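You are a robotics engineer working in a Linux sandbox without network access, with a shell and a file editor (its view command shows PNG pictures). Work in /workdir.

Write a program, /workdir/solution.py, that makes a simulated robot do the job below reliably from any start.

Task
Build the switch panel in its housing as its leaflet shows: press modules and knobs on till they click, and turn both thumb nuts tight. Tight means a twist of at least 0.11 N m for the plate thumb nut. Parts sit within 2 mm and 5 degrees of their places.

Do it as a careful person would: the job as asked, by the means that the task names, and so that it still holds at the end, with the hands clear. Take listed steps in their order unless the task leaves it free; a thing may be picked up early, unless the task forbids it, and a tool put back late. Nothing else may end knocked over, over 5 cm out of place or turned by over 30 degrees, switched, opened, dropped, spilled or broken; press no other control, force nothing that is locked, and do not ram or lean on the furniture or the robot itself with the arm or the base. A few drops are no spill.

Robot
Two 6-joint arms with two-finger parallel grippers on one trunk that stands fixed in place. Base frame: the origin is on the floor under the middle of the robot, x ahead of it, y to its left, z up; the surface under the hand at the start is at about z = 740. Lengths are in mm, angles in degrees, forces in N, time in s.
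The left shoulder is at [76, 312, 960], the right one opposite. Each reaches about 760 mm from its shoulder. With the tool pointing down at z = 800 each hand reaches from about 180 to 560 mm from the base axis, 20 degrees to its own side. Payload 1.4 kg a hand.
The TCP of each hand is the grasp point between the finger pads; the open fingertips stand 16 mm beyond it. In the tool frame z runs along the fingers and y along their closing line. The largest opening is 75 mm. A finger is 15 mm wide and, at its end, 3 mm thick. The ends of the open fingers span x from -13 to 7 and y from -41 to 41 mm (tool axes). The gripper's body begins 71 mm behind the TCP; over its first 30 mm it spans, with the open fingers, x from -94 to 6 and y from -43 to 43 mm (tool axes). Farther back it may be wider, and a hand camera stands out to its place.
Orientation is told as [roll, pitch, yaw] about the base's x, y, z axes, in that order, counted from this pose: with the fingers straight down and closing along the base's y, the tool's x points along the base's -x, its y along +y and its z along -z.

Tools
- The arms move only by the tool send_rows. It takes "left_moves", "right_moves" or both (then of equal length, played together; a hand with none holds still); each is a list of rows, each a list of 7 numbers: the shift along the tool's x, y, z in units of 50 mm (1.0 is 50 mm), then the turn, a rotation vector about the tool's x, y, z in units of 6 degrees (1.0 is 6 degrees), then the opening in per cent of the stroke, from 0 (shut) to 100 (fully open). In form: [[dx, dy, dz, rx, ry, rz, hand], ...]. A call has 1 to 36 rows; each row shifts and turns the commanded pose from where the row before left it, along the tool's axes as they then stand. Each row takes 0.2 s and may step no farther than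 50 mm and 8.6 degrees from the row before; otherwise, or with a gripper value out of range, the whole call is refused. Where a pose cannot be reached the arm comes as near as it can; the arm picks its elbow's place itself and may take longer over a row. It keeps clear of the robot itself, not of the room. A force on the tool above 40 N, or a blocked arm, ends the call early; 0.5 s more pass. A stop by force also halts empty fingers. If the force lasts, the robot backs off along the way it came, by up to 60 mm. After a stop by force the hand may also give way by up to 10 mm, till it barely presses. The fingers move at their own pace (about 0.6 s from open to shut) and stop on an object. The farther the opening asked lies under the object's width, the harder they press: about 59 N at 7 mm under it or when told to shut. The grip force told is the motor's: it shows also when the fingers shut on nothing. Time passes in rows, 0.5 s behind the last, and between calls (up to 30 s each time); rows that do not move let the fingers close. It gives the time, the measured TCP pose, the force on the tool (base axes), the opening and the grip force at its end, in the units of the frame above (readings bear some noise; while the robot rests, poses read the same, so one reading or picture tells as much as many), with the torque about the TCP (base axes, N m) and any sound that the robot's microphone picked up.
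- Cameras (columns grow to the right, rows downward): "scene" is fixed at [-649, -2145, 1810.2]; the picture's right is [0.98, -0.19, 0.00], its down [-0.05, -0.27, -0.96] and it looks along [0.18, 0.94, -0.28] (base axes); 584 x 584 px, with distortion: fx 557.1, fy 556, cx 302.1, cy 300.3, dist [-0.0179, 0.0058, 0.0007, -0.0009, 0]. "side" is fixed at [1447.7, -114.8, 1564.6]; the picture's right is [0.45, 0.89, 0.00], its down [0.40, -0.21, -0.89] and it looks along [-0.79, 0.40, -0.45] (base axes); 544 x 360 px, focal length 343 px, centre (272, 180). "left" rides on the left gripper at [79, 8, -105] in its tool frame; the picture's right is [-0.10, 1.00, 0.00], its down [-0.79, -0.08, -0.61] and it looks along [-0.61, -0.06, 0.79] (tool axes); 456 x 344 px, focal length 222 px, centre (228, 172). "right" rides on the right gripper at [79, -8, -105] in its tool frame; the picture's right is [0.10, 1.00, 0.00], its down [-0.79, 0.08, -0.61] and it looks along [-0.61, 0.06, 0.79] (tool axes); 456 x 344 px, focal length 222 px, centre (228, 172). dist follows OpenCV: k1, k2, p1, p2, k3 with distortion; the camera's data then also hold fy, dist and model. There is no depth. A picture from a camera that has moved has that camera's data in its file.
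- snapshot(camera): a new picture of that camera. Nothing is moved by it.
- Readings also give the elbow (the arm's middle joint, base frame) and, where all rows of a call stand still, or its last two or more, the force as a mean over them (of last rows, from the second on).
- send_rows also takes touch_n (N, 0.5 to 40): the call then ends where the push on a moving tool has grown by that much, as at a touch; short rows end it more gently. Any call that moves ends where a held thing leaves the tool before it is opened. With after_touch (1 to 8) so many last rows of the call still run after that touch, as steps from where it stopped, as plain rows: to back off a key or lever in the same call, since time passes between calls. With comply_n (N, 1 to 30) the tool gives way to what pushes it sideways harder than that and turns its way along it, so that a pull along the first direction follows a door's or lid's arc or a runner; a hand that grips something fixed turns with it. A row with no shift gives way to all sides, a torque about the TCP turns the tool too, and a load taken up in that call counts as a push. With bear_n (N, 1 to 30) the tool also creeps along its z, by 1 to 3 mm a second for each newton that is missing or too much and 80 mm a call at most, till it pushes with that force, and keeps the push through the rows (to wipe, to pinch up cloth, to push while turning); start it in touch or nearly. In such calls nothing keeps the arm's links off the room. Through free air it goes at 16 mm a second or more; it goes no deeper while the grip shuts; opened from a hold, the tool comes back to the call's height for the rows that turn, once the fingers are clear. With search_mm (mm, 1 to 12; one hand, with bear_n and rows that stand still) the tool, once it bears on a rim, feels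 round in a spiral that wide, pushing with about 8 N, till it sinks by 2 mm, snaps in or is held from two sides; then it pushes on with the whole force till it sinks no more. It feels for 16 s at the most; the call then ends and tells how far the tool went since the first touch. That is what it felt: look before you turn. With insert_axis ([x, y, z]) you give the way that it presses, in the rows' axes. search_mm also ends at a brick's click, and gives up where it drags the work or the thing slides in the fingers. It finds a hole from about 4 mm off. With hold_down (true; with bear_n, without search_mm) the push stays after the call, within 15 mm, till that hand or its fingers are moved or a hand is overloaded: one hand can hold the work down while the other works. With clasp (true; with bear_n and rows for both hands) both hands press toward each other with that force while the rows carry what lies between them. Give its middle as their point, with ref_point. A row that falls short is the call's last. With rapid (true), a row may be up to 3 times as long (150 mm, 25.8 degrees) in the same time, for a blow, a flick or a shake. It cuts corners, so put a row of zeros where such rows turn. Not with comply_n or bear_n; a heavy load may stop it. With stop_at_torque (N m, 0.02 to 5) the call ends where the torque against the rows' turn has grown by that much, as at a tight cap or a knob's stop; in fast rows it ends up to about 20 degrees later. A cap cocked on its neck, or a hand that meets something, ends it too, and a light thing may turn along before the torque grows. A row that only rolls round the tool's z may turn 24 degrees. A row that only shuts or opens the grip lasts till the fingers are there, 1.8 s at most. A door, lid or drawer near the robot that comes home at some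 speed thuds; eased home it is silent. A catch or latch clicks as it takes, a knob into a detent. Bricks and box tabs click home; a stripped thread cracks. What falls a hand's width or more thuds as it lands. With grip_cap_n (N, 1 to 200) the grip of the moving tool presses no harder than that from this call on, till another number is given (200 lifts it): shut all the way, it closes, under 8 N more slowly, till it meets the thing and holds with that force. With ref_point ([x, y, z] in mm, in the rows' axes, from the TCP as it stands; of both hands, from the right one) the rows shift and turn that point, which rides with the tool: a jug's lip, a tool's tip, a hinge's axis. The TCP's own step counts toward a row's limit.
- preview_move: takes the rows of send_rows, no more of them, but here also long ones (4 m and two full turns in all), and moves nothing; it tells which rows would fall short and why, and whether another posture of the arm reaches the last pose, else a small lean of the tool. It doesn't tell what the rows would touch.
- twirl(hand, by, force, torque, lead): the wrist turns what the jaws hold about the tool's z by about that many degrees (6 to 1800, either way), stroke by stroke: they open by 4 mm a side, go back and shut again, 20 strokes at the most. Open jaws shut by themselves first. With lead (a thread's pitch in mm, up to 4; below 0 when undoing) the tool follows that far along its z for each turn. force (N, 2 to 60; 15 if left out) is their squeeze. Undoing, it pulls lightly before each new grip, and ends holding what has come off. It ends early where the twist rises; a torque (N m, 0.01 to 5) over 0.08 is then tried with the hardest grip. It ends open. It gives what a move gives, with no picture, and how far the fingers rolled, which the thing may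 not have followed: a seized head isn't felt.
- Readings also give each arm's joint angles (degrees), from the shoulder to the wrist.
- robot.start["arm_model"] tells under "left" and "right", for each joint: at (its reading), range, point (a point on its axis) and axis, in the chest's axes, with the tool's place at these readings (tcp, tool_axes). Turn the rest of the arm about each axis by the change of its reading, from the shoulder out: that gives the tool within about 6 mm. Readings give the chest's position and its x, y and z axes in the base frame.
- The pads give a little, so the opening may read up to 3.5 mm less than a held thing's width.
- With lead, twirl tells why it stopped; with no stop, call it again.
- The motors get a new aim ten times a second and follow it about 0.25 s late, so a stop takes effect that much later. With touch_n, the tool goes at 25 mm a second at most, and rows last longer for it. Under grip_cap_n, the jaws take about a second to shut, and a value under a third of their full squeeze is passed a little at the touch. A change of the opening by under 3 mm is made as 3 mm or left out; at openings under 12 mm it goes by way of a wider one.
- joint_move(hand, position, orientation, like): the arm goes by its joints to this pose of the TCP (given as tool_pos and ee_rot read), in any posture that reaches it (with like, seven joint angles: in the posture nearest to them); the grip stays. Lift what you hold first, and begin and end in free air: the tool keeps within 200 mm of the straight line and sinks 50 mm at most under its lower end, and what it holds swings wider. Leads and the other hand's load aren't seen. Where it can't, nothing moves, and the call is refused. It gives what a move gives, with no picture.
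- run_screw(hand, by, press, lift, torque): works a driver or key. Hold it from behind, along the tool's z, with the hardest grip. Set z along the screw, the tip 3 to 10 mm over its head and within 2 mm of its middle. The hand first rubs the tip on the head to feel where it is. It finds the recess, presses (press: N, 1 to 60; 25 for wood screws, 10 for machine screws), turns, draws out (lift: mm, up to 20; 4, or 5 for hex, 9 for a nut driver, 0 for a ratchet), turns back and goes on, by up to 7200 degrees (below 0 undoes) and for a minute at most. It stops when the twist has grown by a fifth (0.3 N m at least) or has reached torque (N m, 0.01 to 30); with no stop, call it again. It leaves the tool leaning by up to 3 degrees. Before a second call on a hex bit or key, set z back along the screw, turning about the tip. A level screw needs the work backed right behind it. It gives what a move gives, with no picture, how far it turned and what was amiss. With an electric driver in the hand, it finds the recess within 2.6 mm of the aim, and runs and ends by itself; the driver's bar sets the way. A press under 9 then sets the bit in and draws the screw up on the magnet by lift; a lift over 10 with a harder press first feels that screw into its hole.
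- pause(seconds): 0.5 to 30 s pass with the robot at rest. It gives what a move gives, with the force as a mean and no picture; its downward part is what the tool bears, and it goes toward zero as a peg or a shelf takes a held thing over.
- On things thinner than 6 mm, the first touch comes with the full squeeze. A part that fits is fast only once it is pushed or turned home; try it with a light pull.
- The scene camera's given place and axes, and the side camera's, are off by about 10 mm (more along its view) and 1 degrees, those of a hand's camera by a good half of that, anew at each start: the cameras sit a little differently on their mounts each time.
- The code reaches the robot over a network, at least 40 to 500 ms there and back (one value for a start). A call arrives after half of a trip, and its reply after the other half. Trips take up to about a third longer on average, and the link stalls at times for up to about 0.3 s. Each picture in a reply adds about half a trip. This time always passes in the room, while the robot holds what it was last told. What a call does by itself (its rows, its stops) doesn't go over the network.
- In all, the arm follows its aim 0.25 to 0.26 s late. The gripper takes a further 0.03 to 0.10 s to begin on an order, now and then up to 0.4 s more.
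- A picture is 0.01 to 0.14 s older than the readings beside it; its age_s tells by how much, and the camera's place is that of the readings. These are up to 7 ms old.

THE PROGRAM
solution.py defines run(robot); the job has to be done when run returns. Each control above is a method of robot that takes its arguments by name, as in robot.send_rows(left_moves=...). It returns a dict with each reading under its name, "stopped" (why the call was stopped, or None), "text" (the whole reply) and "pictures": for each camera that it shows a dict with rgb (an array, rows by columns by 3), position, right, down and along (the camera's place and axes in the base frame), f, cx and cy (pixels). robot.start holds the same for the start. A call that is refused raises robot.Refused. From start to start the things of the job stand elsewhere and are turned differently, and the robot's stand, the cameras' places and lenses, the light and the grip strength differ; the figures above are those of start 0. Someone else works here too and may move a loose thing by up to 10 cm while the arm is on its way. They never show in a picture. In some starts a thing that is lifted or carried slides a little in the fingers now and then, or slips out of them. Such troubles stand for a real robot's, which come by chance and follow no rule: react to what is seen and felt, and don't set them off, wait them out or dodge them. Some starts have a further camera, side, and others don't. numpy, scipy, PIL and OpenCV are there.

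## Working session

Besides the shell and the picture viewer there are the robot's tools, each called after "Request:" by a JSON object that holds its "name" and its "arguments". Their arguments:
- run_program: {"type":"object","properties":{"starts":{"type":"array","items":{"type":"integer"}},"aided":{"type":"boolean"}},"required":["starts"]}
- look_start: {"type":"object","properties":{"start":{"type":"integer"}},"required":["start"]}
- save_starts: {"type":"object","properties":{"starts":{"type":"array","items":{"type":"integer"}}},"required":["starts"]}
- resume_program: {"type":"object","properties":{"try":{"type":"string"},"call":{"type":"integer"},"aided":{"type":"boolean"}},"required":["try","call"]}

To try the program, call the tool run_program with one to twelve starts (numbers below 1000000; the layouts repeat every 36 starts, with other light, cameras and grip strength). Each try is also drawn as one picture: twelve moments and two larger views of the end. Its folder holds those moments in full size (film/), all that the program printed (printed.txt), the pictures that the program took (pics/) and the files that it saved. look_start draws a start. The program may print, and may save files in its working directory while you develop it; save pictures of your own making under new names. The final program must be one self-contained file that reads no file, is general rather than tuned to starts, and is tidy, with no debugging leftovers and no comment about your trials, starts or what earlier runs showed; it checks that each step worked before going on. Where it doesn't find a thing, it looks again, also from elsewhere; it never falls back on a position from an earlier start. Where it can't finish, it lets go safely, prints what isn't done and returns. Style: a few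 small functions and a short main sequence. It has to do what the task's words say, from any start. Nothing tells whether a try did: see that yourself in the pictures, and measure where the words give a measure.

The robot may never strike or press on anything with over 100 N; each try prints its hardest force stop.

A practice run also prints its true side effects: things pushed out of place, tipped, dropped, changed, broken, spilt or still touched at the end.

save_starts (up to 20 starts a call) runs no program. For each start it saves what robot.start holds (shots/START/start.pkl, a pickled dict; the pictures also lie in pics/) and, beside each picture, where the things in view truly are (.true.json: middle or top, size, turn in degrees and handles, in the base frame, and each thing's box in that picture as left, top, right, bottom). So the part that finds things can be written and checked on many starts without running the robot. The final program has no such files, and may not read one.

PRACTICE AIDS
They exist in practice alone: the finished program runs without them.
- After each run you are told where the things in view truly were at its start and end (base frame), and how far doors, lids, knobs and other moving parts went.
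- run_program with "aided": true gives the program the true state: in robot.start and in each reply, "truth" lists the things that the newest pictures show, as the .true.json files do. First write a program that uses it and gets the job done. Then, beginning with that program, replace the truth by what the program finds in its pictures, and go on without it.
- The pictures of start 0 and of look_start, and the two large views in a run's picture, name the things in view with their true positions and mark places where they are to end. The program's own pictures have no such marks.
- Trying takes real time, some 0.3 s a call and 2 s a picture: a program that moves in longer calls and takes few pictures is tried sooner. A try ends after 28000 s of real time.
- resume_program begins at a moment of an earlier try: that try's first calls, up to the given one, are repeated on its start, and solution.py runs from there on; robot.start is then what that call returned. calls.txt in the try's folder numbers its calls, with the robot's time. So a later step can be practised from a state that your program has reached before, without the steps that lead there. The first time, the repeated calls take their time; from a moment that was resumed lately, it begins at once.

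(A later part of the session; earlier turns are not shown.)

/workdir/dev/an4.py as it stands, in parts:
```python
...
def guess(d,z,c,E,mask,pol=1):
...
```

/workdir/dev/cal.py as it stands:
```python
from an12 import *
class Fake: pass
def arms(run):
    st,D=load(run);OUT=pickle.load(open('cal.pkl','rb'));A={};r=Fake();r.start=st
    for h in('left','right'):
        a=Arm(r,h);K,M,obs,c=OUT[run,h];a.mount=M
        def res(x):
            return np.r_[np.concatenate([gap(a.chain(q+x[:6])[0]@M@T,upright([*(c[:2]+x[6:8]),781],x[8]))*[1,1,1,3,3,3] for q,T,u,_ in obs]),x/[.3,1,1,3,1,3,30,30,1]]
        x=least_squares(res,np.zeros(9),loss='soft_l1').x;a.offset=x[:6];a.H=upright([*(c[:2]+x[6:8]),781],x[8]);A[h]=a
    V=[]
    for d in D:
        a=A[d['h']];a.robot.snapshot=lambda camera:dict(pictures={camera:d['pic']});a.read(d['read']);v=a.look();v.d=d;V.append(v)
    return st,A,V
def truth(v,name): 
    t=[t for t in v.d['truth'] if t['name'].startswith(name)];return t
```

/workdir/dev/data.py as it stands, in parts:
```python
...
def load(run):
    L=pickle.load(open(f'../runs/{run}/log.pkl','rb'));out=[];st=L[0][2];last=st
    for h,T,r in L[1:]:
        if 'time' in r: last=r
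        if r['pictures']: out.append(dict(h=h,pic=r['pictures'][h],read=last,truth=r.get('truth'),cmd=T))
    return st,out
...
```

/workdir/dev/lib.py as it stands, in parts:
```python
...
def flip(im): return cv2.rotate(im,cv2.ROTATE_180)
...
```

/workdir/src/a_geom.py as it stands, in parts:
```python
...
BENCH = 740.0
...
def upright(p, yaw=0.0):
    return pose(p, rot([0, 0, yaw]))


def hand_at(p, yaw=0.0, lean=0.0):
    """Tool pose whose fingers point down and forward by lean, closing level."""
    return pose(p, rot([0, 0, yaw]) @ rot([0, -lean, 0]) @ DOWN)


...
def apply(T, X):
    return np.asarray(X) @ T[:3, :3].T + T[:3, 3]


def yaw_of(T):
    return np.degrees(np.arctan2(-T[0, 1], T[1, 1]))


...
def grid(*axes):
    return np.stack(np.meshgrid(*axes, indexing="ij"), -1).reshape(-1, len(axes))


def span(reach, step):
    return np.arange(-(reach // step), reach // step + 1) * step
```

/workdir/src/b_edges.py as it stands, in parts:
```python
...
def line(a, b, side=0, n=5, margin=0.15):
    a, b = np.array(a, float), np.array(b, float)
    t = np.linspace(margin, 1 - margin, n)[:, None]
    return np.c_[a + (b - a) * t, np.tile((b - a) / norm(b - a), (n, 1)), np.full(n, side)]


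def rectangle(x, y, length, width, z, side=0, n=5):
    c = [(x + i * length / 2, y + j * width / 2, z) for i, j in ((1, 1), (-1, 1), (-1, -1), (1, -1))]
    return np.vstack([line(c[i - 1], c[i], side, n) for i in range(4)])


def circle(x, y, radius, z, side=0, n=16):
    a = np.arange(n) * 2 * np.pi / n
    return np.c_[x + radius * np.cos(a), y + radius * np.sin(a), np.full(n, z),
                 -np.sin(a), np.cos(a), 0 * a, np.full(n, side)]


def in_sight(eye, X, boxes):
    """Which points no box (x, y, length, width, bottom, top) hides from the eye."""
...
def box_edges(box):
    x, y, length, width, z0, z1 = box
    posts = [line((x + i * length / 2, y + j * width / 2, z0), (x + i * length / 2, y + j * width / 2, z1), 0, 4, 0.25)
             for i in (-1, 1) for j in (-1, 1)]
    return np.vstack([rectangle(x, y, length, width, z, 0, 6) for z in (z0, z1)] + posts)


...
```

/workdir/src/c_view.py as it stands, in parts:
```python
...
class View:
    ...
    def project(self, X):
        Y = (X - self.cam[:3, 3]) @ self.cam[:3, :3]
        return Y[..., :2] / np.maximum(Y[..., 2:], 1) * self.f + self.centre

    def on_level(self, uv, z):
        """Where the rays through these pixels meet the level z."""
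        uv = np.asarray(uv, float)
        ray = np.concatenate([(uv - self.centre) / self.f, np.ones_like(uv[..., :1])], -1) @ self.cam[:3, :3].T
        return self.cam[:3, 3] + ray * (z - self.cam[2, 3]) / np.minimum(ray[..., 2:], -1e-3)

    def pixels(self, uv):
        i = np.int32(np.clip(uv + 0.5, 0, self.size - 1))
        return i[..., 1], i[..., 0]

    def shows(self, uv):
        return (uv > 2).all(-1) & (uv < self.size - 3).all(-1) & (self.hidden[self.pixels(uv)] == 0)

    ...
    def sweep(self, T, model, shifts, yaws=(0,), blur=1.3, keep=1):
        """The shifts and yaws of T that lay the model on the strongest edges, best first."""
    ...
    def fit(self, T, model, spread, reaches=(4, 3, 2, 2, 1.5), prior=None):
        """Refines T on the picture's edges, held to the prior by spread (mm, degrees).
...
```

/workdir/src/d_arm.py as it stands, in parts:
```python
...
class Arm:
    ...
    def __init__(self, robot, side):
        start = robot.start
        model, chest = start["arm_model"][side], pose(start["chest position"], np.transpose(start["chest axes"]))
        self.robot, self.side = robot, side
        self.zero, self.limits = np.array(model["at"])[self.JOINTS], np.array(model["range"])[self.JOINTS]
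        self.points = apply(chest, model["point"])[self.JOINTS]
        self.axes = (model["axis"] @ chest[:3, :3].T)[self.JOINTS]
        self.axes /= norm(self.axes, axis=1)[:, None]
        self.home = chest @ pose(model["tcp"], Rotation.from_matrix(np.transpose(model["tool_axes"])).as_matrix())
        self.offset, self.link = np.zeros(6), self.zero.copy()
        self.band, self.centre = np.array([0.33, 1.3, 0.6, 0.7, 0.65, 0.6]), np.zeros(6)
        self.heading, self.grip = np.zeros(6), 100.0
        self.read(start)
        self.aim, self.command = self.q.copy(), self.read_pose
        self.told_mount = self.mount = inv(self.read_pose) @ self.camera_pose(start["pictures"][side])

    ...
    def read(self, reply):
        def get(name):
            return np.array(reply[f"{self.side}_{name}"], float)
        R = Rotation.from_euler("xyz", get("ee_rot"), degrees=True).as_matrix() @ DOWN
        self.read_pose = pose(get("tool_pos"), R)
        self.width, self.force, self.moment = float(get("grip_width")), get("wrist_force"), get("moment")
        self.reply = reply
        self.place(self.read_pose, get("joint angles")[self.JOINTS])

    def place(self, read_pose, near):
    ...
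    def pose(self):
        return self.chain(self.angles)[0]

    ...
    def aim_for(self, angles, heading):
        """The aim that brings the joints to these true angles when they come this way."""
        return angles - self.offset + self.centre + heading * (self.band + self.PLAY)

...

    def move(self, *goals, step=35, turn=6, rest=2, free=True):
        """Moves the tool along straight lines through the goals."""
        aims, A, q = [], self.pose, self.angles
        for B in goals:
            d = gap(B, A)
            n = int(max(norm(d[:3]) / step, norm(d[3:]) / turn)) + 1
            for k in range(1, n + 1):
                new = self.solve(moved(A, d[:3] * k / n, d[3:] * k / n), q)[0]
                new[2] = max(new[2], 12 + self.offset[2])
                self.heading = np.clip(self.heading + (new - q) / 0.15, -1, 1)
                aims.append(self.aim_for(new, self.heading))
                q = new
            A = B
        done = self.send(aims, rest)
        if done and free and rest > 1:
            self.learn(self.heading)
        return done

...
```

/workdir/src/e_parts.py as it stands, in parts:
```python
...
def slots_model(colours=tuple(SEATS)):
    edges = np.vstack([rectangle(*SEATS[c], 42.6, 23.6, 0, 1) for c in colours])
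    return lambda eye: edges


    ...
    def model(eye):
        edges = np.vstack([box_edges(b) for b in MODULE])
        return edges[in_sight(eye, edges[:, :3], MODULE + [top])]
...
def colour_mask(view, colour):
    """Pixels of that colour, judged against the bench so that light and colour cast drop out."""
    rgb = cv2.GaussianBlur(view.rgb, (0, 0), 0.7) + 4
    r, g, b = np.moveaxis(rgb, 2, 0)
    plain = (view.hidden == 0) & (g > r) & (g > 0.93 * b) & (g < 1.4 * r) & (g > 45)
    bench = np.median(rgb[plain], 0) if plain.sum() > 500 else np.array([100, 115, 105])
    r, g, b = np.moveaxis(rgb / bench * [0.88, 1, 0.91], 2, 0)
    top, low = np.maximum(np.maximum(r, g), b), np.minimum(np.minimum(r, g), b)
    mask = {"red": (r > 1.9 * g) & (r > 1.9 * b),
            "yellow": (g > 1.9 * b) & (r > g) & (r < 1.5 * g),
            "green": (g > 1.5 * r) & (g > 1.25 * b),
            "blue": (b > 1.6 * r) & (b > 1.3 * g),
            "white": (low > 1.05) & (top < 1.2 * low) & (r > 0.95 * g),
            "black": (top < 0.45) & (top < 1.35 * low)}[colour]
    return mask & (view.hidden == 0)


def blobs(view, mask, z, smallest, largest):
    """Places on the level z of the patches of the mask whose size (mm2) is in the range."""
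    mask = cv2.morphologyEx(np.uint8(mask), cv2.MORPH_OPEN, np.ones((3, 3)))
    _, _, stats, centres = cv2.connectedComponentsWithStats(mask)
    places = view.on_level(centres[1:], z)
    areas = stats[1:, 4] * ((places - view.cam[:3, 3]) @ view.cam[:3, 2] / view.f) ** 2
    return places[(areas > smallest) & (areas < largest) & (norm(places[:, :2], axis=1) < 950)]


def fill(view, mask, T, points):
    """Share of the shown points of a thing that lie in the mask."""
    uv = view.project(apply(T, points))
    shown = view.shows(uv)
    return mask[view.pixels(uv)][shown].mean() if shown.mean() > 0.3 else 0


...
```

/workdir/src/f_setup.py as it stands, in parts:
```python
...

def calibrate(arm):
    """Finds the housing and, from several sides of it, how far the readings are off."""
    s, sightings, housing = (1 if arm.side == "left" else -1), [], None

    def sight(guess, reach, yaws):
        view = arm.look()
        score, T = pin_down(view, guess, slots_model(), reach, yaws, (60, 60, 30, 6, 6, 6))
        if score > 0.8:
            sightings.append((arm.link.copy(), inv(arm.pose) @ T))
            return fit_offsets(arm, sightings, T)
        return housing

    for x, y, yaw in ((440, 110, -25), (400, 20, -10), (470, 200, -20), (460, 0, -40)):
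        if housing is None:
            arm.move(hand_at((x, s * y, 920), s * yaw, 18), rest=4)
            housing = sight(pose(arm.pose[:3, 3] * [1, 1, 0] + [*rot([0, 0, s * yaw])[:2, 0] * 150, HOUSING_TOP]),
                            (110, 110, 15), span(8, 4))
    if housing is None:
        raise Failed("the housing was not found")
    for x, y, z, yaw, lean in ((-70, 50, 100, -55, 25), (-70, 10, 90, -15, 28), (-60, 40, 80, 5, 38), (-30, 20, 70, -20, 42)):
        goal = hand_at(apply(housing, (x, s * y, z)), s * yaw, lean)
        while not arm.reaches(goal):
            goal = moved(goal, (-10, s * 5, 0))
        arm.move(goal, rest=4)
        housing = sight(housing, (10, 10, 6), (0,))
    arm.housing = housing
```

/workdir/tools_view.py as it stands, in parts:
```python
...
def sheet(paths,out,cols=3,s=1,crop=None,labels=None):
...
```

View /workdir/start0/pics/000_side.png

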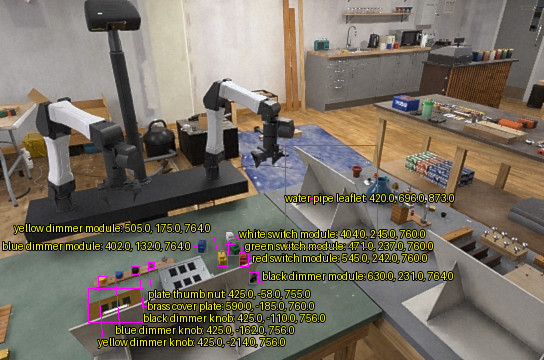

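```bash
cd /workdir && cat runs/014_start0/printed.txt | tail -50; cat dev/data.py; cat dev/an12.py | head -30; python3 -c "
import json,glob
f=sorted(glob.glob('shots/*/pics/*side*.true.json'))[0];print(f)
d=json.load(open(f))
for t in (d if isinstance(d,list) else d.get('things',d)): print(t)
" | cut -c1-330; ls shots | tr '\n' ' '
```

```text
True
[-0.    0.33 -0.29  1.01 -0.53  1.05] [558.36  24.62 783.  ] -0.6275112625151986
0.8235294117647058 [-0.65  0.09  0.27  0.02 -0.28 -0.47]
1
20.1 59.1 []
shut 0.8507462686567164 [-0.52  0.14  0.03 -0.17  0.    0.  ]
lifted 0.7313432835820896 [-0.05  0.15  0.07 -0.12 -0.02  0.05]
6
hover 0.8656716417910447 [-0.44  0.26  0.09  0.08  0.02  0.11]
H 1.0 71 [-0.11  0.86  2.18 -0.14 -0.09  0.14]
3
hover 0.835820895522388 [-0.12  0.01  0.03  0.01  0.03  0.04]
H 1.0 71 [-0.33  0.5  -1.17  0.08  0.06 -0.06]
0 [-0.43  5.47 -0.55  0.4  -0.01 -0.03] [-13.    8.7   1.1]
5 [-1.29  6.24 -2.18  0.52  0.14 -0.05] [-5.2  4.   5.9]
10 [-2.18  6.19 -4.49  0.69  0.64 -0.11] [-7.2  5.5 11.8]
15 [-4.12  7.13 -6.78  0.93  1.13 -0.17] [-3.8  2.4 16.9]
x 0.8507462686567164 [ 0.46 -0.11 -0.15 -0.08  0.05 -0.02]
3 2.5 0 [2.39 0.56 3.03] 1 [ 1.1  0.9 -8.8] [ 1.1  0.9 -8.8]
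3 -2 0 [-2.26 -0.22  0.54] 4 [-2.6  0.1 -1.5] [ 0.5  0.1 -5.9] [ 0.9 -0.2 -7.3]
3 0 2 [0.38 1.49 0.96] 5 [-2.6  3.5 -1.4] [ 1.2  1.8 -3.3] [ 2.3  1.  -6.1] [ 2.3  1.  -6.1]
3 0 -2 [-0.47 -2.21  1.62] 4 [-3.5 -0.2 -2.1] [ 0.  -1.2 -2.1] [ 0.9 -0.8 -7.3]
3 2 2 [2.59 1.44 1.15] 3 [ 2.   1.8 -1.5] [ 1.6  0.5 -9.7] [ 1.6  0.5 -9.7]
3 -2 -2 [-1.9  -1.79  0.24] 6 [-2.2 -1.6 -1.4] [ 0.8 -4.9 -1.3] [ 3.4 -8.4 -0.7] [ 1.9 -0.5 -7.9]
x 0.9104477611940298 [ 0.27 -0.03 -0.01 -0.1   0.01  0.02]
6 2.5 0 [ 2.56 -0.31  2.74] 1 [  0.5   0.3 -13.5] [  0.5   0.3 -13.5]
6 -2 0 [-2.39  0.18  1.55] 7 [-4.5  2.3 -3. ] [-3.7  3.  -2.9] [-2.5  2.3 -2.3] [ 0.9  0.3 -9.2] [ 0.9  0.3 -9.2]
6 0 2 [0.57 1.74 1.36] 6 [-2.2  3.7 -2.6] [-1.6  4.2 -2.6] [-0.3  2.9 -2.3] [  1.6   0.7 -10.7]
6 0 -2 [ 2.39 -3.82 11.11] 5 [-3.5  0.2 -2.8] [-2.3 -0.5 -2.7] [  1.1  -0.2 -10.4] [  1.1  -0.2 -10.4]
6 2 2 [1.6  2.2  1.37] 7 [ 0.3  3.1 -2.5] [ 3.1  1.8 -2.5] [ 5.1  0.4 -2. ] [ 9.3 -0.4 -1.8] [ 9.3 -0.4 -1.8]
6 -2 -2 [-2.42 -1.84  0.94] 6 [-4.1 -0.7 -3.1] [-3.9 -0.9 -2.8] [ 0.7 -0.3 -7.2] [  1.5   0.4 -15.1]
x 0.7323943661971831 [-0.62  0.01  0.46  0.09  0.12  0.1 ]
2.5 0 [  2.46   1.94 -15.04   1.18   1.29   0.32] stopped in row 2 (left hand): it sank and bears again, or is held from two sides; the commanded pose is now the measured one ['the left tool went since the first touch: [-0.5, -0.5, -6.8]', 'stops so far: 1, the hardest at 40 N', 'stopped in row 2 (left hand): it sank and bears again, or is held from two sides; the commanded pose is now the measured one'] 334.0
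[-0.09 -0.21  0.23 -0.16 -0.04 -0.04]
0 2 [  2.51   0.97 -15.5   -0.4   -0.77   0.16] stopped in row 2 (left hand): it sank and bears again, or is held from two sides; the commanded pose is now the measured one ['the left tool went since the first touch: [-0.1, -0.1, -7.1]', 'stops so far: 1, the hardest at 40 N', 'stopped in row 2 (left hand): it sank and bears again, or is held from two sides; the commanded pose is now the measured one'] 354.7
[-0.09 -0.06 -0.07 -0.03 -0.07  0.02]
-2 -2 [ 8.63 -9.76 -1.96 -2.99 -2.84  0.02] None ['the left tool went since the first touch: [1.1, -0.5, 0.0]', 'stops so far: 1, the hardest at 40 N'] 383.8
[-0.06 -0.05 -0.09  0.01 -0.02 -0.02]
import pickle,sys,cv2,numpy as np
sys.path.insert(0,'..');from tools_view import sheet
def load(run):
    L=pickle.load(open(f'../runs/{run}/log.pkl','rb'));out=[];st=L[0][2];last=st
    for h,T,r in L[1:]:
        if 'time' in r: last=r
        if r['pictures']: out.append(dict(h=h,pic=r['pictures'][h],read=last,truth=r.get('truth'),cmd=T))
    return st,out
def upr(rgb): return cv2.rotate(rgb[:,:,::-1].copy(),cv2.ROTATE_180)
RUNS=['010_start%d'%s for s in(3,40,61,79,122)]
from lib import *
import kin
def find_mount(st,h,pic=None,w=75):
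    pic=st['pictures'][h];M=inv(kin.tool(st,h))@kin.campose(pic)
    v=View(pic,np.eye(4));m=lambda eye:finger_edges(w)
    T=v.sweep(inv(M),m,grid(span(14,1),span(14,1),span(21,1.5)),blur=2)[0]
    T,q,n=v.fit(T,m,[10,10,10,.4,.4,.4],(3,2,2,1.5));return inv(T),q,n
SLOTS=np.vstack([rectangle(x,y,42.6,23.6,0,1) for x in(-34,34) for y in(-31,0,31)])
hm=lambda eye:SLOTS
if __name__=='__main__':
  OUT={};ims=[]
  for run in RUNS:
    st,D=load(run);pl=[t for t in st['truth'] if 'cover' in t['name']][0]['centre'];c=np.array([pl[0]-30,pl[1]+215,781])
    for h in('left','right'):
        M0=inv(kin.tool(st,h))@kin.campose(st["pictures"][h]);M,q,n=find_mount(st,h);K=kin.Kin(st,h);obs=[];print(run,h,q,n)
        for i,d in enumerate(D):
            if d['h']!=h or norm(d['cmd'][:2,3]-c[:2])>175 or d['cmd'][2,3]<835: continue
            TT=kin.campose(d["pic"])@inv(M0);v=View(d["pic"],TT@M,M,75)
            Ts=v.sweep(pose(c),hm,grid(span(45,3),span(36,3),span(20,4)),(-6,-3,0,3,6),keep=3)
            T,q,n=max((v.fit(T,hm,[50]*3+[6]*3) for T in Ts),key=lambda r:r[2])
            print('  ',i,round(q,2),n,gap(T,pose(c)))
            if q>.8 and n>60: obs.append((K.ik(TT,np.array(d['read'][h+'_joint angles'])[K.idx])[0],inv(v.cam)@T,K.ik(d['cmd'],np.array(d['read'][h+'_joint angles'])[K.idx])[0],d['read']))
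            if len(obs)==2: ims.append(flip(drawm(v,T,hm,1,mask=True)))
        OUT[run,h]=(K,M,obs,c)
  pickle.dump(OUT,open('cal.pkl','wb'));sheet(ims[:8],'../v/a.png',4)
shots/0/pics/000_side.true.json
{'name': 'brass cover plate', 'centre': [590.0, -185.0, 760.0], 'size': [150.0, 150.0, 16.0], 'yaw': -90.0, 'tilt': 0, 'foot_top_z': [752.0, 768.0], 'box': [88, 288, 143, 322]}
{'name': 'black dimmer module', 'centre': [630.0, 231.0, 764.0], 'size': [27.0, 48.0, 49.0], 'yaw': -81.0, 'tilt': 0, 'foot_top_z': [740.0, 789.0], 'box': [249, 272, 258, 283]}
{'name': 'white switch module', 'centre': [404.0, 245.0, 760.0], 'size': [27.0, 48.0, 41.0], 'yaw': -94.0, 'tilt': 0, 'foot_top_z': [740.0, 781.0], 'box': [225, 231, 235, 244]}
{'name': 'blue dimmer module', 'centre': [402.0, 132.0, 764.0], 'size': [27.0, 48.0, 49.0], 'yaw': -121.0, 'tilt': 0, 'foot_top_z': [740.0, 789.0], 'box': [197, 239, 207, 253]}
{'name': 'red switch module', 'centre': [545.0, 242.0, 760.0], 'size': [27.0, 48.0, 41.0], 'yaw': -122.0, 'tilt': 0, 'foot_top_z': [740.0, 781.0], 'box': [239, 252, 248, 266]}
{'name': 'yellow dimmer module', 'centre': [505.0, 175.0, 764.0], 'size': [27.0, 48.0, 49.0], 'yaw': -99.0, 'tilt': 0, 'foot_top_z': [740.0, 789.0], 'box': [217, 251, 227, 266]}
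{'name': 'green switch module', 'centre': [471.0, 237.0, 760.0], 'size': [27.0, 48.0, 41.0], 'yaw': -83.0, 'tilt': 0, 'foot_top_z': [740.0, 781.0], 'box': [228, 241, 241, 255]}
{'name': 'plate thumb nut', 'centre': [415.0, -9.0, 755.0], 'size': [19.0, 19.0, 14.0], 'yaw': -91.0, 'tilt': 0, 'foot_top_z': [748.0, 762.0]}
{'name': 'plate thumb nut', 'centre': [425.0, -58.0, 755.0], 'size': [19.0, 19.0, 14.0], 'yaw': -94.0, 'tilt': 0, 'foot_top_z': [748.0, 762.0], 'box': [148, 262, 154, 268]}
{'name': 'black dimmer knob', 'centre': [425.0, -110.0, 756.0], 'size': [24.0, 24.0, 17.0], 'yaw': -90.0, 'tilt': 0, 'foot_top_z': [748.0, 765.0], 'box': [131, 266, 139, 274]}
{'name': 'blue dimmer knob', 'centre': [425.0, -162.0, 756.0], 'size': [24.0, 24.0, 17.0], 'yaw': -90.0, 'tilt': 0, 'foot_top_z': [748.0, 765.0], 'box': [115, 271, 123, 279]}
{'name': 'yellow dimmer knob', 'centre': [425.0, -214.0, 756.0], 'size': [24.0, 24.0, 17.0], 'yaw': -90.0, 'tilt': 0, 'foot_top_z': [748.0, 765.0], 'box': [98, 276, 107, 285]}
{'name': 'water pipe leaflet', 'centre': [420.0, 696.0, 873.0], 'size': [420.0, 193.0, 265.0], 'yaw': 180.0, 'tilt': 0, 'foot_top_z': [740.0, 1005.0], 'box': [285, 145, 377, 247]}
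0 1 10 11 12 13 14 15 16 17 18 19 2 20 21 22 23 24 25 26 27 28 29 3 30 31 32 33 34 35 4 5 6 7 8 9 
```

```bash
cd /workdir/dev && cat > t.py <<'E'
from cal import *
st,A,V=arms('010_start40')
for i,v in enumerate(V): print(i,v.d['h'],v.d['cmd'][:3,3].round(0))
ims=[flip(np.uint8(v.rgb[:,:,::-1])) for v in V if v.d['h']=='right']
sheet(ims[-12:],'../v/a.png',4)
E
python3 t.py; cat ../tools_view.py
```

```text
0 left [330. 230. 960.]
1 left [430. 260. 960.]
2 left [420. 120. 930.]
3 left [480. 110. 900.]
4 left [520.  90. 870.]
5 left [540. 130. 860.]
6 left [560.  70. 850.]
7 left [590.  40. 850.]
8 left [526. 100. 840.]
9 left [530.  30. 850.]
10 left [510. 100. 880.]
11 left [560. 130. 840.]
12 left [500. 160. 900.]
13 left [470.  70. 900.]
14 left [560.  70. 850.]
15 left [625. 196. 839.]
16 left [431. 367. 839.]
17 left [350. 109. 839.]
18 left [584. 335. 839.]
19 left [460. 184. 839.]
20 left [356. 246. 839.]
21 right [ 420. -100.  930.]
22 right [ 380. -120.  880.]
23 right [520.  30. 870.]
24 right [540.  10. 860.]
25 right [550.  60. 850.]
26 right [560.  10. 840.]
27 right [510.  40. 880.]
28 right [ 560. -135.  840.]
29 right [ 500. -135.  870.]
30 right [400.  10. 830.]
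31 right [400. -80. 830.]
32 right [ 400. -150.  830.]
import cv2,sys,numpy as np
def up(path,out,s=3,crop=None):
    im=cv2.imread(path)
    if crop: im=im[crop[1]:crop[3],crop[0]:crop[2]]
    cv2.imwrite(out,cv2.resize(im,None,fx=s,fy=s,interpolation=cv2.INTER_CUBIC))
def sheet(paths,out,cols=3,s=1,crop=None,labels=None):
    ims=[]
    for i,p in enumerate(paths):
        im=cv2.imread(p) if isinstance(p,str) else p
        if crop: im=im[crop[1]:crop[3],crop[0]:crop[2]]
        im=cv2.resize(im,None,fx=s,fy=s,interpolation=cv2.INTER_CUBIC)
        cv2.putText(im,str(labels[i] if labels else i),(4,16),0,0.55,(0,255,255),2)
        ims.append(im)
    h=max(i.shape[0] for i in ims);w=max(i.shape[1] for i in ims)
    rows=(len(ims)+cols-1)//cols
    S=np.zeros((rows*h,cols*w,3),np.uint8)
    for i,im in enumerate(ims):
        S[i//cols*h:i//cols*h+im.shape[0],i%cols*w:i%cols*w+im.shape[1]]=im
    cv2.imwrite(out,S)
```

View /workdir/v/a.png

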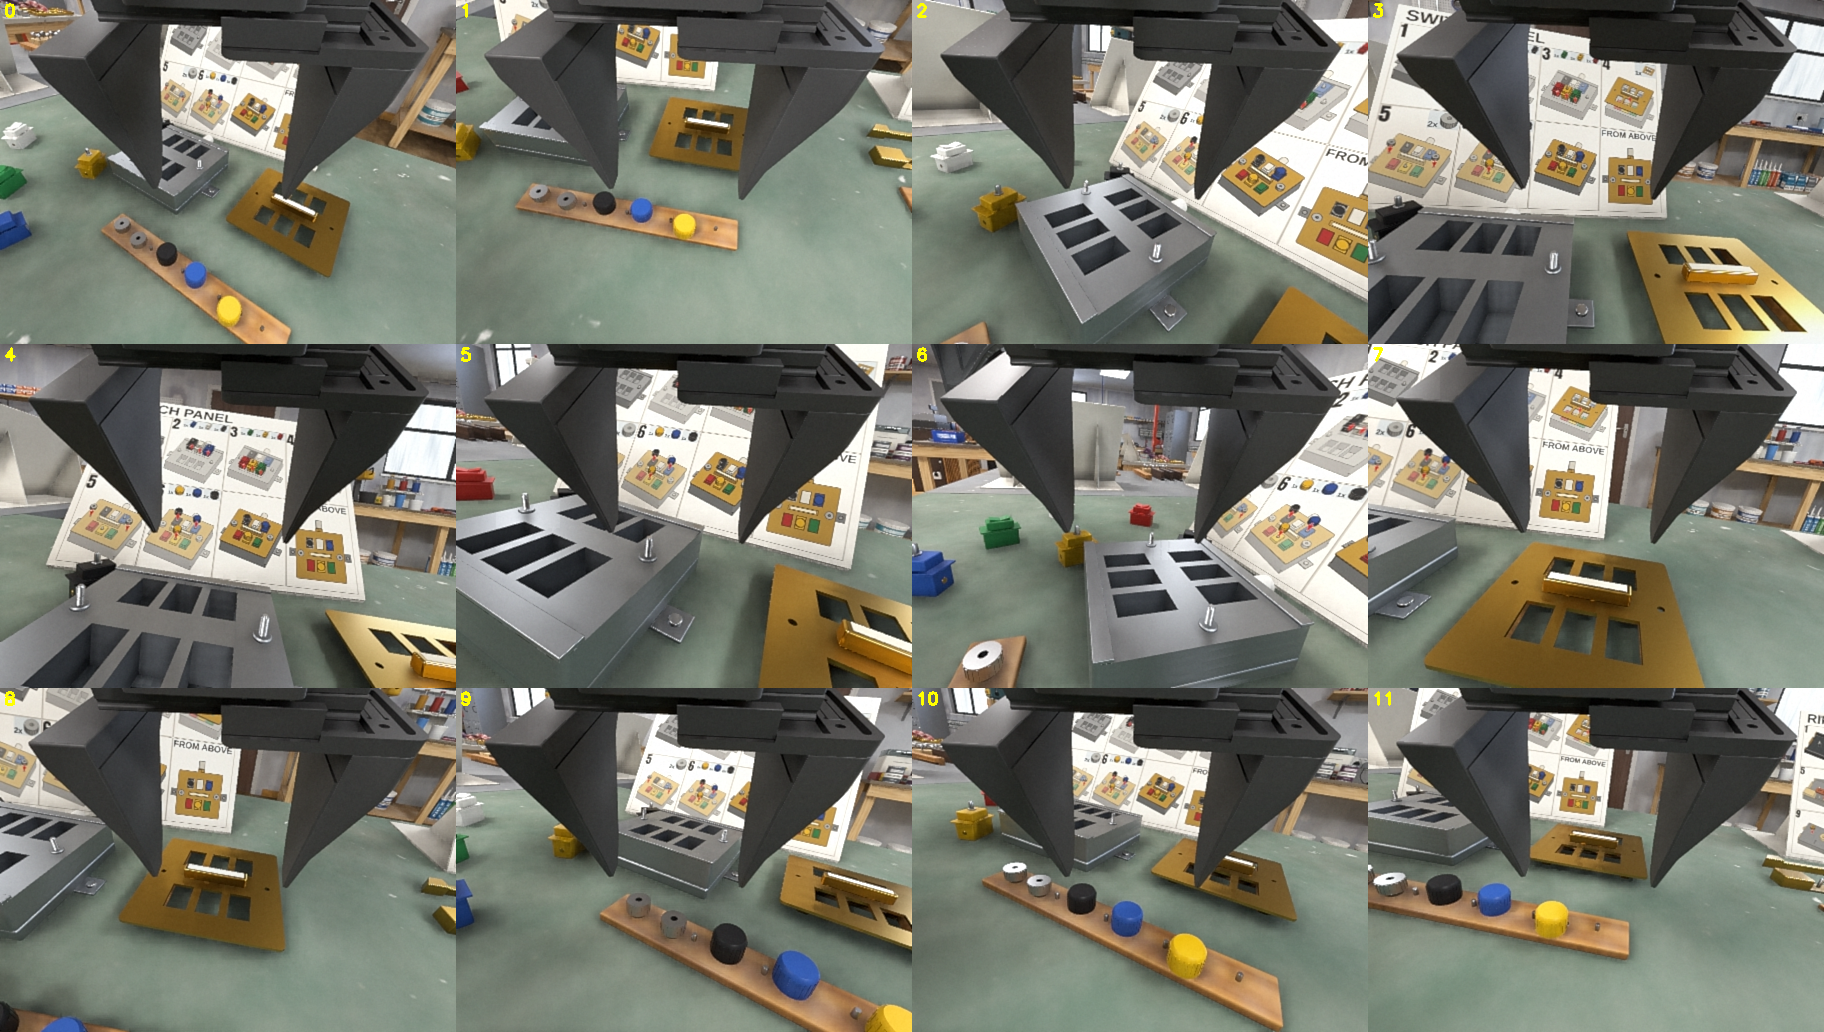

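```bash
cd /workdir && sed -n '/S=H@/,$p' dev/e9.py | head -40; tail -22 runs/013_start0/printed.txt | cut -c1-220; python3 - <<'E'
import json,glob
for s in (1,2,5,7,8,11,13,17):
    T={}
    for f in glob.glob(f'shots/{s}/pics/*.true.json'):
        for t in json.load(open(f)):
            if 'knob' in t['name'] or 'nut' in t['name'] or 'cover' in t['name']: T[t['name'][:8]+str(t['centre'][1])]=(t['centre'][:2],t['yaw'],t['foot_top_z'][0])
    print(s,[(k[:3],*v[0],v[1],v[2]) for k,v in T.items()])
E
```

```text
        S=H@pose((*SEATS[col],0))
        L.move(moved(S,(0,0,50))@inv(L.held),moved(S,(0,0,14))@inv(L.held),step=20)
        for z in (8,4):
            print(L.settle(moved(S,(0,0,z))@inv(L.held),(.7,.7,1.5,1,1.5,1),L.held[:3,3]))
            v=inhand('hover');v.hide(apply(L.pose@L.held,grid([-24,24],[-13.5,13.5],[0,40])))
            H2,sh,n=v.fit(H,slots_model(),(3,3,3,.5,.5,.5));print('H',sh,n,gap(H2,H));H=H2;S=H@pose((*SEATS[col],0))
        at=L.held[:3,3];tol=(.4,.4,1.5,1,1.5,.7)
        def goal(dx,dy,z): return moved(S,(dx,dy,z))@inv(L.held)
        for dx,dy in [(0,0),(1,0),(-1,0),(0,1),(0,-1),(2,0),(-2,0),(0,2),(0,-2),(3,0),(-3,0),(0,3),(0,-3),(2,2),(0,0)]:
            L.move(goal(dx,dy,5));n=L.settle(goal(dx,dy,3),tol,at);g0=gap(L.pose@L.held,S)
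            L.move(goal(dx,dy,-6),step=2,free=False);g1=gap(L.pose@L.held,S)
            a=L.aim+L.load(L.angles,np.array([0,0,-3.]),at);L.send([a],3);g2=gap(L.pose@L.held,S)
            print(dx,dy,n,g0[:3],g1,g2[:3])
        inhand('in')
        L.move(goal(0,0,-25),step=4,free=False);print(gap(L.pose@L.held,S),sound(L))
        q=L.solve(goal(0,0,-25),L.angles)[0]
        for f in (4,8,12,16,20,25,30,15,0):
            L.send([L.aim_for(q,L.heading*(f>0))+L.load(q,np.array([0,0,-f]),at+L.held[:3,2]*30)],3);print(f,gap(L.pose@L.held,S),L.force,sound(L))
        L.jaws(29);L.move(moved(L.pose,(-10,0,40)),step=10,rest=4);L.look('after');print(truth(robot,'blue'))
    finally: dump()
2 0 8 [1.94 0.13 2.62] [ 1.66 -0.08 -5.43  0.13 -0.11  0.05] [ 1.15  0.14 -9.83]
-2 0 7 [-1.67 -0.08  2.88] [-2.05  0.3  -1.   -0.16 -0.21  0.05] [-2.76  0.38 -2.09]
0 2 5 [-0.18  2.12  2.1 ] [-0.21  1.88 -3.2   0.17 -0.11 -0.04] [-0.83  2.21 -3.9 ]
0 -2 4 [ 0.02 -2.11  1.66] [ 2.37 -3.9  -2.16 -0.25 -0.56 -0.26] [ 2.96 -4.57 -2.87]
3 0 2 [3.26 0.24 2.82] [ 1.29  0.14 -8.97 -0.07  0.29  0.22] [ 1.07  0.29 -9.9 ]
-3 0 5 [-2.67  0.27  2.48] [-3.36 -0.19 -2.59  0.37 -0.33 -0.01] [-3.82  0.12 -3.4 ]
0 3 6 [-0.3   3.34  3.11] [-0.19  1.88 -0.29  0.13 -0.42 -0.2 ] [-0.79  2.01 -1.39]
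0 -3 99 [ 2.51 -4.28 11.67] [-1.65 -0.81 -1.03  0.66  0.27 -0.03] [-2.45 -1.43 -2.22]
2 2 8 [1.66 2.18 2.02] [ 7.05 -0.23  0.72 -0.56 -1.09 -0.01] [ 5.16  0.67 -2.91]
0 0 99 [-1.06  0.9   1.6 ] [-0.94 -1.21 -0.91 -0.28 -0.1  -0.16] [-1.61 -1.51 -1.81]
in 0.9552238805970149 [-0.44  0.14  0.29  0.17  0.02  0.08]
[  0.98   0.08 -11.4   -0.31  -0.79  -0.02] []
4 [  0.37   0.49 -19.85  -0.15  -0.54  -0.01] [ 0.8 -1.3  8.7] []
8 [ -0.41   0.94 -21.74  -0.06  -0.35   0.03] [-5.9  4.2 10.2] []
12 [ -1.78   1.03 -29.14   0.12   0.22  -0.08] [-1.4 -1.2 12.9] []
16 [ -3.54   1.78 -32.45   0.29   0.61  -0.14] [-0.2 -1.5 17.1] ['heard: snap']
20 [ -5.06   2.4  -35.06   0.45   1.    -0.19] [-2.6  1.5 20.4] []
25 [ -7.69   3.54 -40.48   0.83   1.79  -0.26] [-2.5  0.1 24.6] []
30 [ -9.22   4.56 -44.78   0.9    1.9   -0.25] [ 5.2 -5.3 28.8] []
15 [ -3.52   0.97 -31.96   0.02   0.51  -0.22] [ 1.1 -1.8 16.2] []
0 [  1.21  -0.11 -24.93  -0.16  -0.49   0.06] [-9.1  7.8 -4.3] []
[([594.0, -1.0, 783.0], -90.0, 0, [758.0, 807.0]), ([425.0, -162.0, 756.0], -90.0, 0, [748.0, 765.0])]Traceback (most recent call last):
  File "<stdin>", line 6, in <module>
TypeError: string indices must be integers, not 'str'
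```

```bash
cd /workdir && python3 - <<'E'
import json,glob
for s in (1,2,5,7,8,11,13,17):
    T={}
    for f in glob.glob(f'shots/{s}/pics/*.true.json'):
        d=json.load(open(f));d=d if isinstance(d,list) else d['things']
        for t in d:
            if 'knob' in t['name'] or 'nut' in t['name'] or 'cover' in t['name']: T[t['name'][:8]+str(t['centre'][1])]=(t['centre'][:2],t['yaw'],t['foot_top_z'][0])
    print(s,' '.join('%s(%d,%d,%d,%d)'%(k[:3],*v[0],v[1],v[2]) for k,v in T.items()))
E
cd dev; cat > t.py <<'E'
from cal import *
ims=[]
for run in ('010_start40','010_start61','010_start79'):
    st,A,V=arms(run)
    R=[v for v in V if v.d['h']=='right']
    ims+= [cv2.resize(flip(np.uint8(R[k].rgb[:,:,::-1]))[170:330,130:456],None,fx=2.6,fy=2.6,interpolation=cv2.INTER_CUBIC) for k in (9,10)]
sheet(ims,'../v/a.png',2)
E
python3 t.py
```

```text
1 bra(590,-185,-90,752) pla(427,-19,-85,748) pla(425,-58,-90,748) bla(425,-110,-90,748) blu(425,-162,-90,748) yel(423,-229,-89,748)
2 bra(590,-185,-90,752) pla(425,-6,-90,748) pla(430,-41,-88,748) bla(430,-98,-89,748) blu(425,-162,-90,748) yel(423,-230,-87,748)
5 bra(590,-185,-90,752) pla(425,-6,-90,748) pla(426,-44,-93,748) bla(425,-110,-90,748) blu(425,-162,-90,748) yel(426,-229,-91,748)
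7 bra(590,-185,-90,752) pla(421,-18,-81,748) pla(425,-58,-90,748) bla(425,-110,-90,748) blu(425,-162,-90,748) yel(431,-226,-82,748)
8 bra(590,-185,-90,752) pla(427,-20,-90,748) pla(433,-66,-93,748) bla(425,-110,-90,748) blu(420,-175,-92,748) yel(425,-214,-90,748)
11 bra(590,-135,-90,752) pla(425,44,-90,748) pla(423,-19,-83,748) bla(425,-60,-90,748) blu(425,-112,-90,748) yel(425,-164,-90,748)
13 bra(590,-185,-90,752) pla(424,-7,-106,748) pla(425,-58,-90,748) bla(425,-110,-90,748) blu(425,-162,-90,748) yel(425,-214,-90,748)
17 bra(590,-135,-90,752) pla(425,44,-90,748) pla(425,-8,-90,748) bla(432,-48,-91,748) blu(425,-112,-90,748) yel(425,-164,-90,748)Traceback (most recent call last):
  File "/workdir/dev/t.py", line 6, in <module>
    ims+= [cv2.resize(flip(np.uint8(R[k].rgb[:,:,::-1]))[170:330,130:456],None,fx=2.6,fy=2.6,interpolation=cv2.INTER_CUBIC) for k in (9,10)]
                                    ~^^^
IndexError: list index out of range
```

View /workdir/v/a.png

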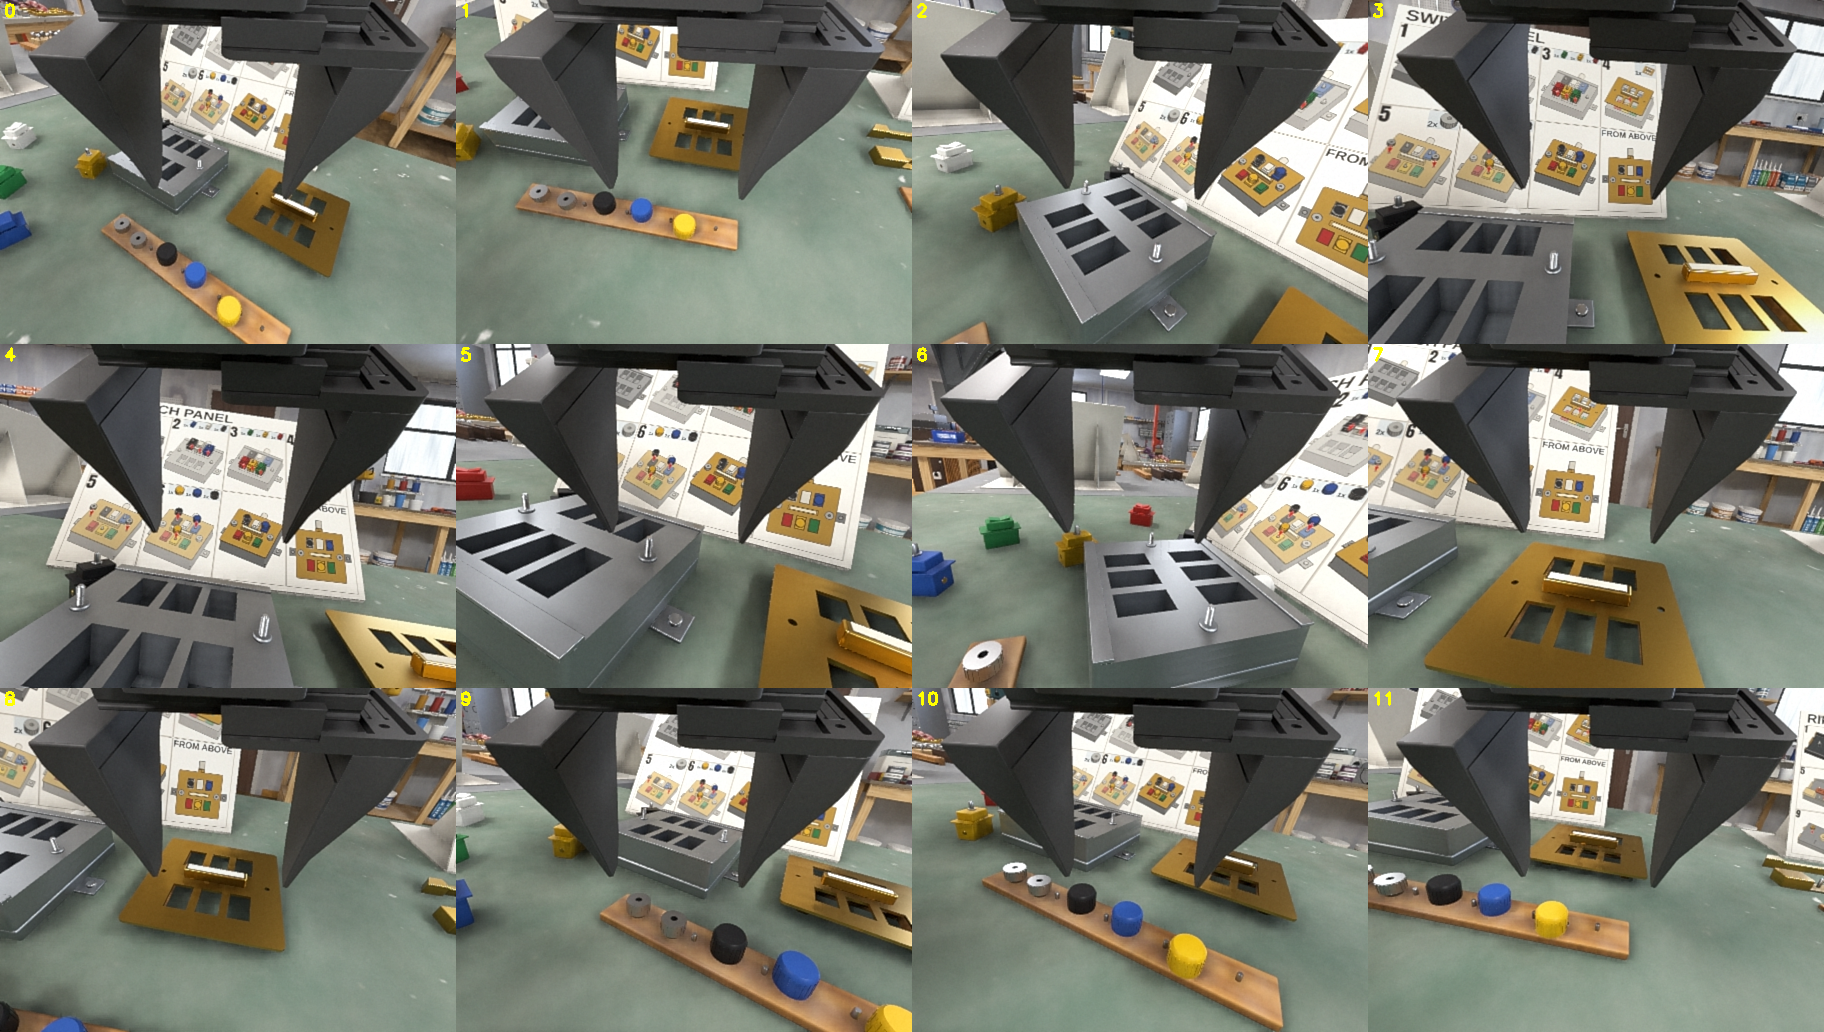

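```bash
cd /workdir && grep -n "def make" -A22 dev/an14.py | head -60; cp -r src dev/src_old
cat > src/e_find.py <<'E'
# ---------------------------------------------------------------- finding things

def colour_mask(view, colour):
    """Pixels of that colour, judged against the bench so that light and colour cast drop out."""
    rgb = cv2.GaussianBlur(view.rgb, (0, 0), 0.7) + 4
    r, g, b = np.moveaxis(rgb, 2, 0)
    plain = (view.hidden == 0) & (g > r) & (g > 0.93 * b) & (g < 1.4 * r) & (g > 45)
    bench = np.median(rgb[plain], 0) if plain.sum() > 500 else np.array([100, 115, 105])
    r, g, b = np.moveaxis(rgb / bench * [0.88, 1, 0.91], 2, 0)
    top, low = np.maximum(np.maximum(r, g), b), np.minimum(np.minimum(r, g), b)
    mask = {"red": (r > 1.9 * g) & (r > 1.9 * b),
            "yellow": (g > 1.9 * b) & (r > g) & (r < 1.5 * g),
            "green": (g > 1.5 * r) & (g > 1.25 * b),
            "blue": (b > 1.6 * r) & (b > 1.3 * g),
            "white": (low > 1.05) & (top < 1.2 * low) & (r > 0.95 * g),
            "black": (top < 0.45) & (top < 1.35 * low)}[colour]
    return mask & (view.hidden == 0)


def blobs(view, mask, z, smallest, largest):
    """Places on the level z of the patches of the mask whose size (mm2) is in the range."""
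    mask = cv2.morphologyEx(np.uint8(mask), cv2.MORPH_OPEN, np.ones((3, 3)))
    _, _, stats, centres = cv2.connectedComponentsWithStats(mask)
    places = view.on_level(centres[1:], z)
    areas = stats[1:, 4] * ((places - view.cam[:3, 3]) @ view.cam[:3, 2] / view.f) ** 2
    return places[(areas > smallest) & (areas < largest) & (norm(places[:, :2], axis=1) < 950)]


def fill(view, mask, T, points):
    """Share of the shown points of a thing that lie in the mask."""
    uv = view.project(apply(T, points))
    shown = view.shows(uv)
    return mask[view.pixels(uv)][shown].mean() if shown.mean() > 0.3 else 0


def pin_down(view, guess, model, reach, yaws, spread, judge=lambda T: 1):
    """Searches round the guess, coarse then fine. Returns the best score (0 to 1) and pose."""
    pixel = norm(guess[:3, 3] - view.cam[:3, 3]) / view.f
    step, best = max(2 * pixel, 1.5), (0, guess)
    shifts = grid(*[span(r, step) for r in reach])
    for T in view.sweep(guess, model, shifts, yaws, 1.6, 4):
        T = view.sweep(T, model, grid(*[span(min(r, 1.5 * step), step / 2) for r in reach]), blur=1)[0]
        T, share, hits = view.fit(T, model, spread, (3, 2, 2, 1.5), pose(guess[:3, 3], T[:3, :3]))
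        best = max(best, (share * judge(T) * (hits > 20), T), key=lambda b: b[0])
    return best


E
rm src/e_parts.py
cat > src/f_parts.py <<'E'
# ---------------------------------------------------------------- the parts
# The housing's origin is the middle of its top face; each part's is the middle of its underside.

HOUSING_TOP = BENCH + 43
SLOTS = {"blue": (34, -31), "white": (34, 0), "black": (34, 31),
         "green": (-34, -31), "yellow": (-34, 0), "red": (-34, 31)}
DIMMERS = ("yellow", "blue", "black")
STUDS = ((0, 60), (0, -60))


class Part:
    """A loose part.

    seat: where it belongs in the housing; rim: how far over that it first meets its counterpart;
    solids: boxes that stand for it; size: its width between the fingers.
    """

    place, fitted = None, False

    def __call__(self, eye):
        edges = self.edges(eye)
        return edges[in_sight(eye, edges[:, :3], self.solids)]

    def hull(self):
        return np.vstack([grid([x - a / 2, x + a / 2], [y - b / 2, y + b / 2], [z0, z1])
                          for x, y, a, b, z0, z1 in self.solids])


class Module(Part):
    size, rim, level = 20.1, 24.8, BENCH
    BOXES = [(0, 0, 41.2, 22.7, 0, 24.8), (0, 0, 48, 27, 24.8, 25.8), (0, 0, 31.5, 21.2, 25.8, 36)]
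    EDGES = np.vstack([box_edges(box) for box in BOXES])

    def __init__(self, colour):
        self.name, self.colour, self.seat = f"{colour} module", colour, (*SLOTS[colour], -24.8)
        self.solids = self.BOXES + [(0, 0, 8, 8, 36, 49) if colour in DIMMERS else (0, 0, 24, 14, 36, 40.5)]

    def edges(self, eye):
        return self.EDGES

    def grasp(self, lean):
        return hand_at((-6, 0, 27.4 + tip_depth(lean)), 0, lean)

    def spot(self, view, near=None):
        mask, found = colour_mask(view, self.colour), []
        core = grid(span(18, 6), span(9, 6), np.arange(4, 25, 5))
        for p in blobs(view, mask, BENCH + 20, 250, 4500):
            if near is None or norm(p[:2] - near[:2]) < 130:
                score, T = pin_down(view, pose([*p[:2], BENCH]), self, (22, 14, 5), span(90, 10),
                                    (30, 30, 3, 0.5, 0.5, 15), lambda T: fill(view, mask, T, core))
                found.append((score, upright(T[:3, 3], (yaw_of(T) + 90) % 180 - 90)))
        return found


def tip_depth(lean):
    """How far the lowest corner of the fingers lies under the TCP."""
    return 15.2 * np.cos(np.radians(lean)) + 5.4 * np.sin(np.radians(lean))


class Panel:
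    """The housing with what has been fitted so far, as an edge model."""

    OUTLINE = np.vstack([line((-60, s * 73, 0), (60, s * 73, 0), 0, 14, 0) for s in (1, -1)]
                        + [circle(x, y, 6, 1.7, 0, 10) for x, y in STUDS])

    def __init__(self):
        self.modules = [Module(colour) for colour in SLOTS]
        self.parts = self.modules

    def __call__(self, eye):
        fitted = [part for part in self.parts if part.fitted]
        edges = [rectangle(*part.seat[:2], 42.6, 23.6, 0, 1) for part in self.modules if not part.fitted]
        edges += [self.OUTLINE] + [part.edges(eye - part.seat) + np.r_[part.seat, 0, 0, 0, 0] for part in fitted]
        edges = np.vstack(edges)
        solids = [(0, 0, 146, 146, -43, 0)] + [(x, y, 5, 5, 0, 15) for x, y in STUDS]
        solids += [box + np.r_[part.seat[:2], 0, 0, part.seat[2], part.seat[2]] for part in fitted for box in part.solids]
        return edges[in_sight(eye, edges[:, :3], solids)]


E
git mv 2>/dev/null; mv src/f_setup.py src/g_setup.py
python3 - <<'E'
import re
p='/workdir/src/g_setup.py';s=open(p).read()
s=s.replace('def calibrate(arm):','def calibrate(arm, panel):').replace('slots_model()','panel')
open(p,'w').write(s)
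p='/workdir/src/d_arm.py';s=open(p).read()
s=s.replace('''    def move(self, *goals, step=35, turn=6, rest=2, free=True):
        """Moves the tool along straight lines through the goals."""''','''    def move(self, *goals, step=35, turn=6, rest=4, push=None):
        """Moves the tool along straight lines through the goals; in touch, with a push (N) downward."""''')
s=s.replace('''                aims.append(self.aim_for(new, self.heading))
''','''                aims.append(self.aim_for(new, self.heading) + self.load(new, (0, 0, -(push or 0))))
''').replace("if done and free and rest > 1:","if done and push is None and rest > 1:")
s=s.replace("        self.heading, self.grip = np.zeros(6), 100.0\n","        self.heading, self.grip, self.heard = np.zeros(6), 100.0, set()\n        self.housing = self.held = None\n")
s=s.replace('''        self.reply = reply
''','''        self.reply = reply
        self.heard.update(re.findall(r"\\w+", " ".join(re.findall(r"heard: (.*)", reply["text"]))))
''')
open(p,'w').write(s)
p='/workdir/src/a_geom.py';s=open(p).read()
s=s.replace('import cv2\n','import re\n\nimport cv2\n')
open(p,'w').write(s)
E
python3 -c "
import pickle;d=pickle.load(open('/workdir/shots/0/start.pkl','rb'));print(d.keys())"
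```

```text
dict_keys(['stopped', 'text', 'time', 'left_tool_pos', 'left_ee_rot', 'left_wrist_force', 'left_moment', 'left_grip_width', 'left_finger_force', 'left_joint angles', 'left_elbow', 'right_tool_pos', 'right_ee_rot', 'right_wrist_force', 'right_moment', 'right_grip_width', 'right_finger_force', 'right_joint angles', 'right_elbow', 'chest position', 'chest axes', 'pictures', 'arm_model'])
```

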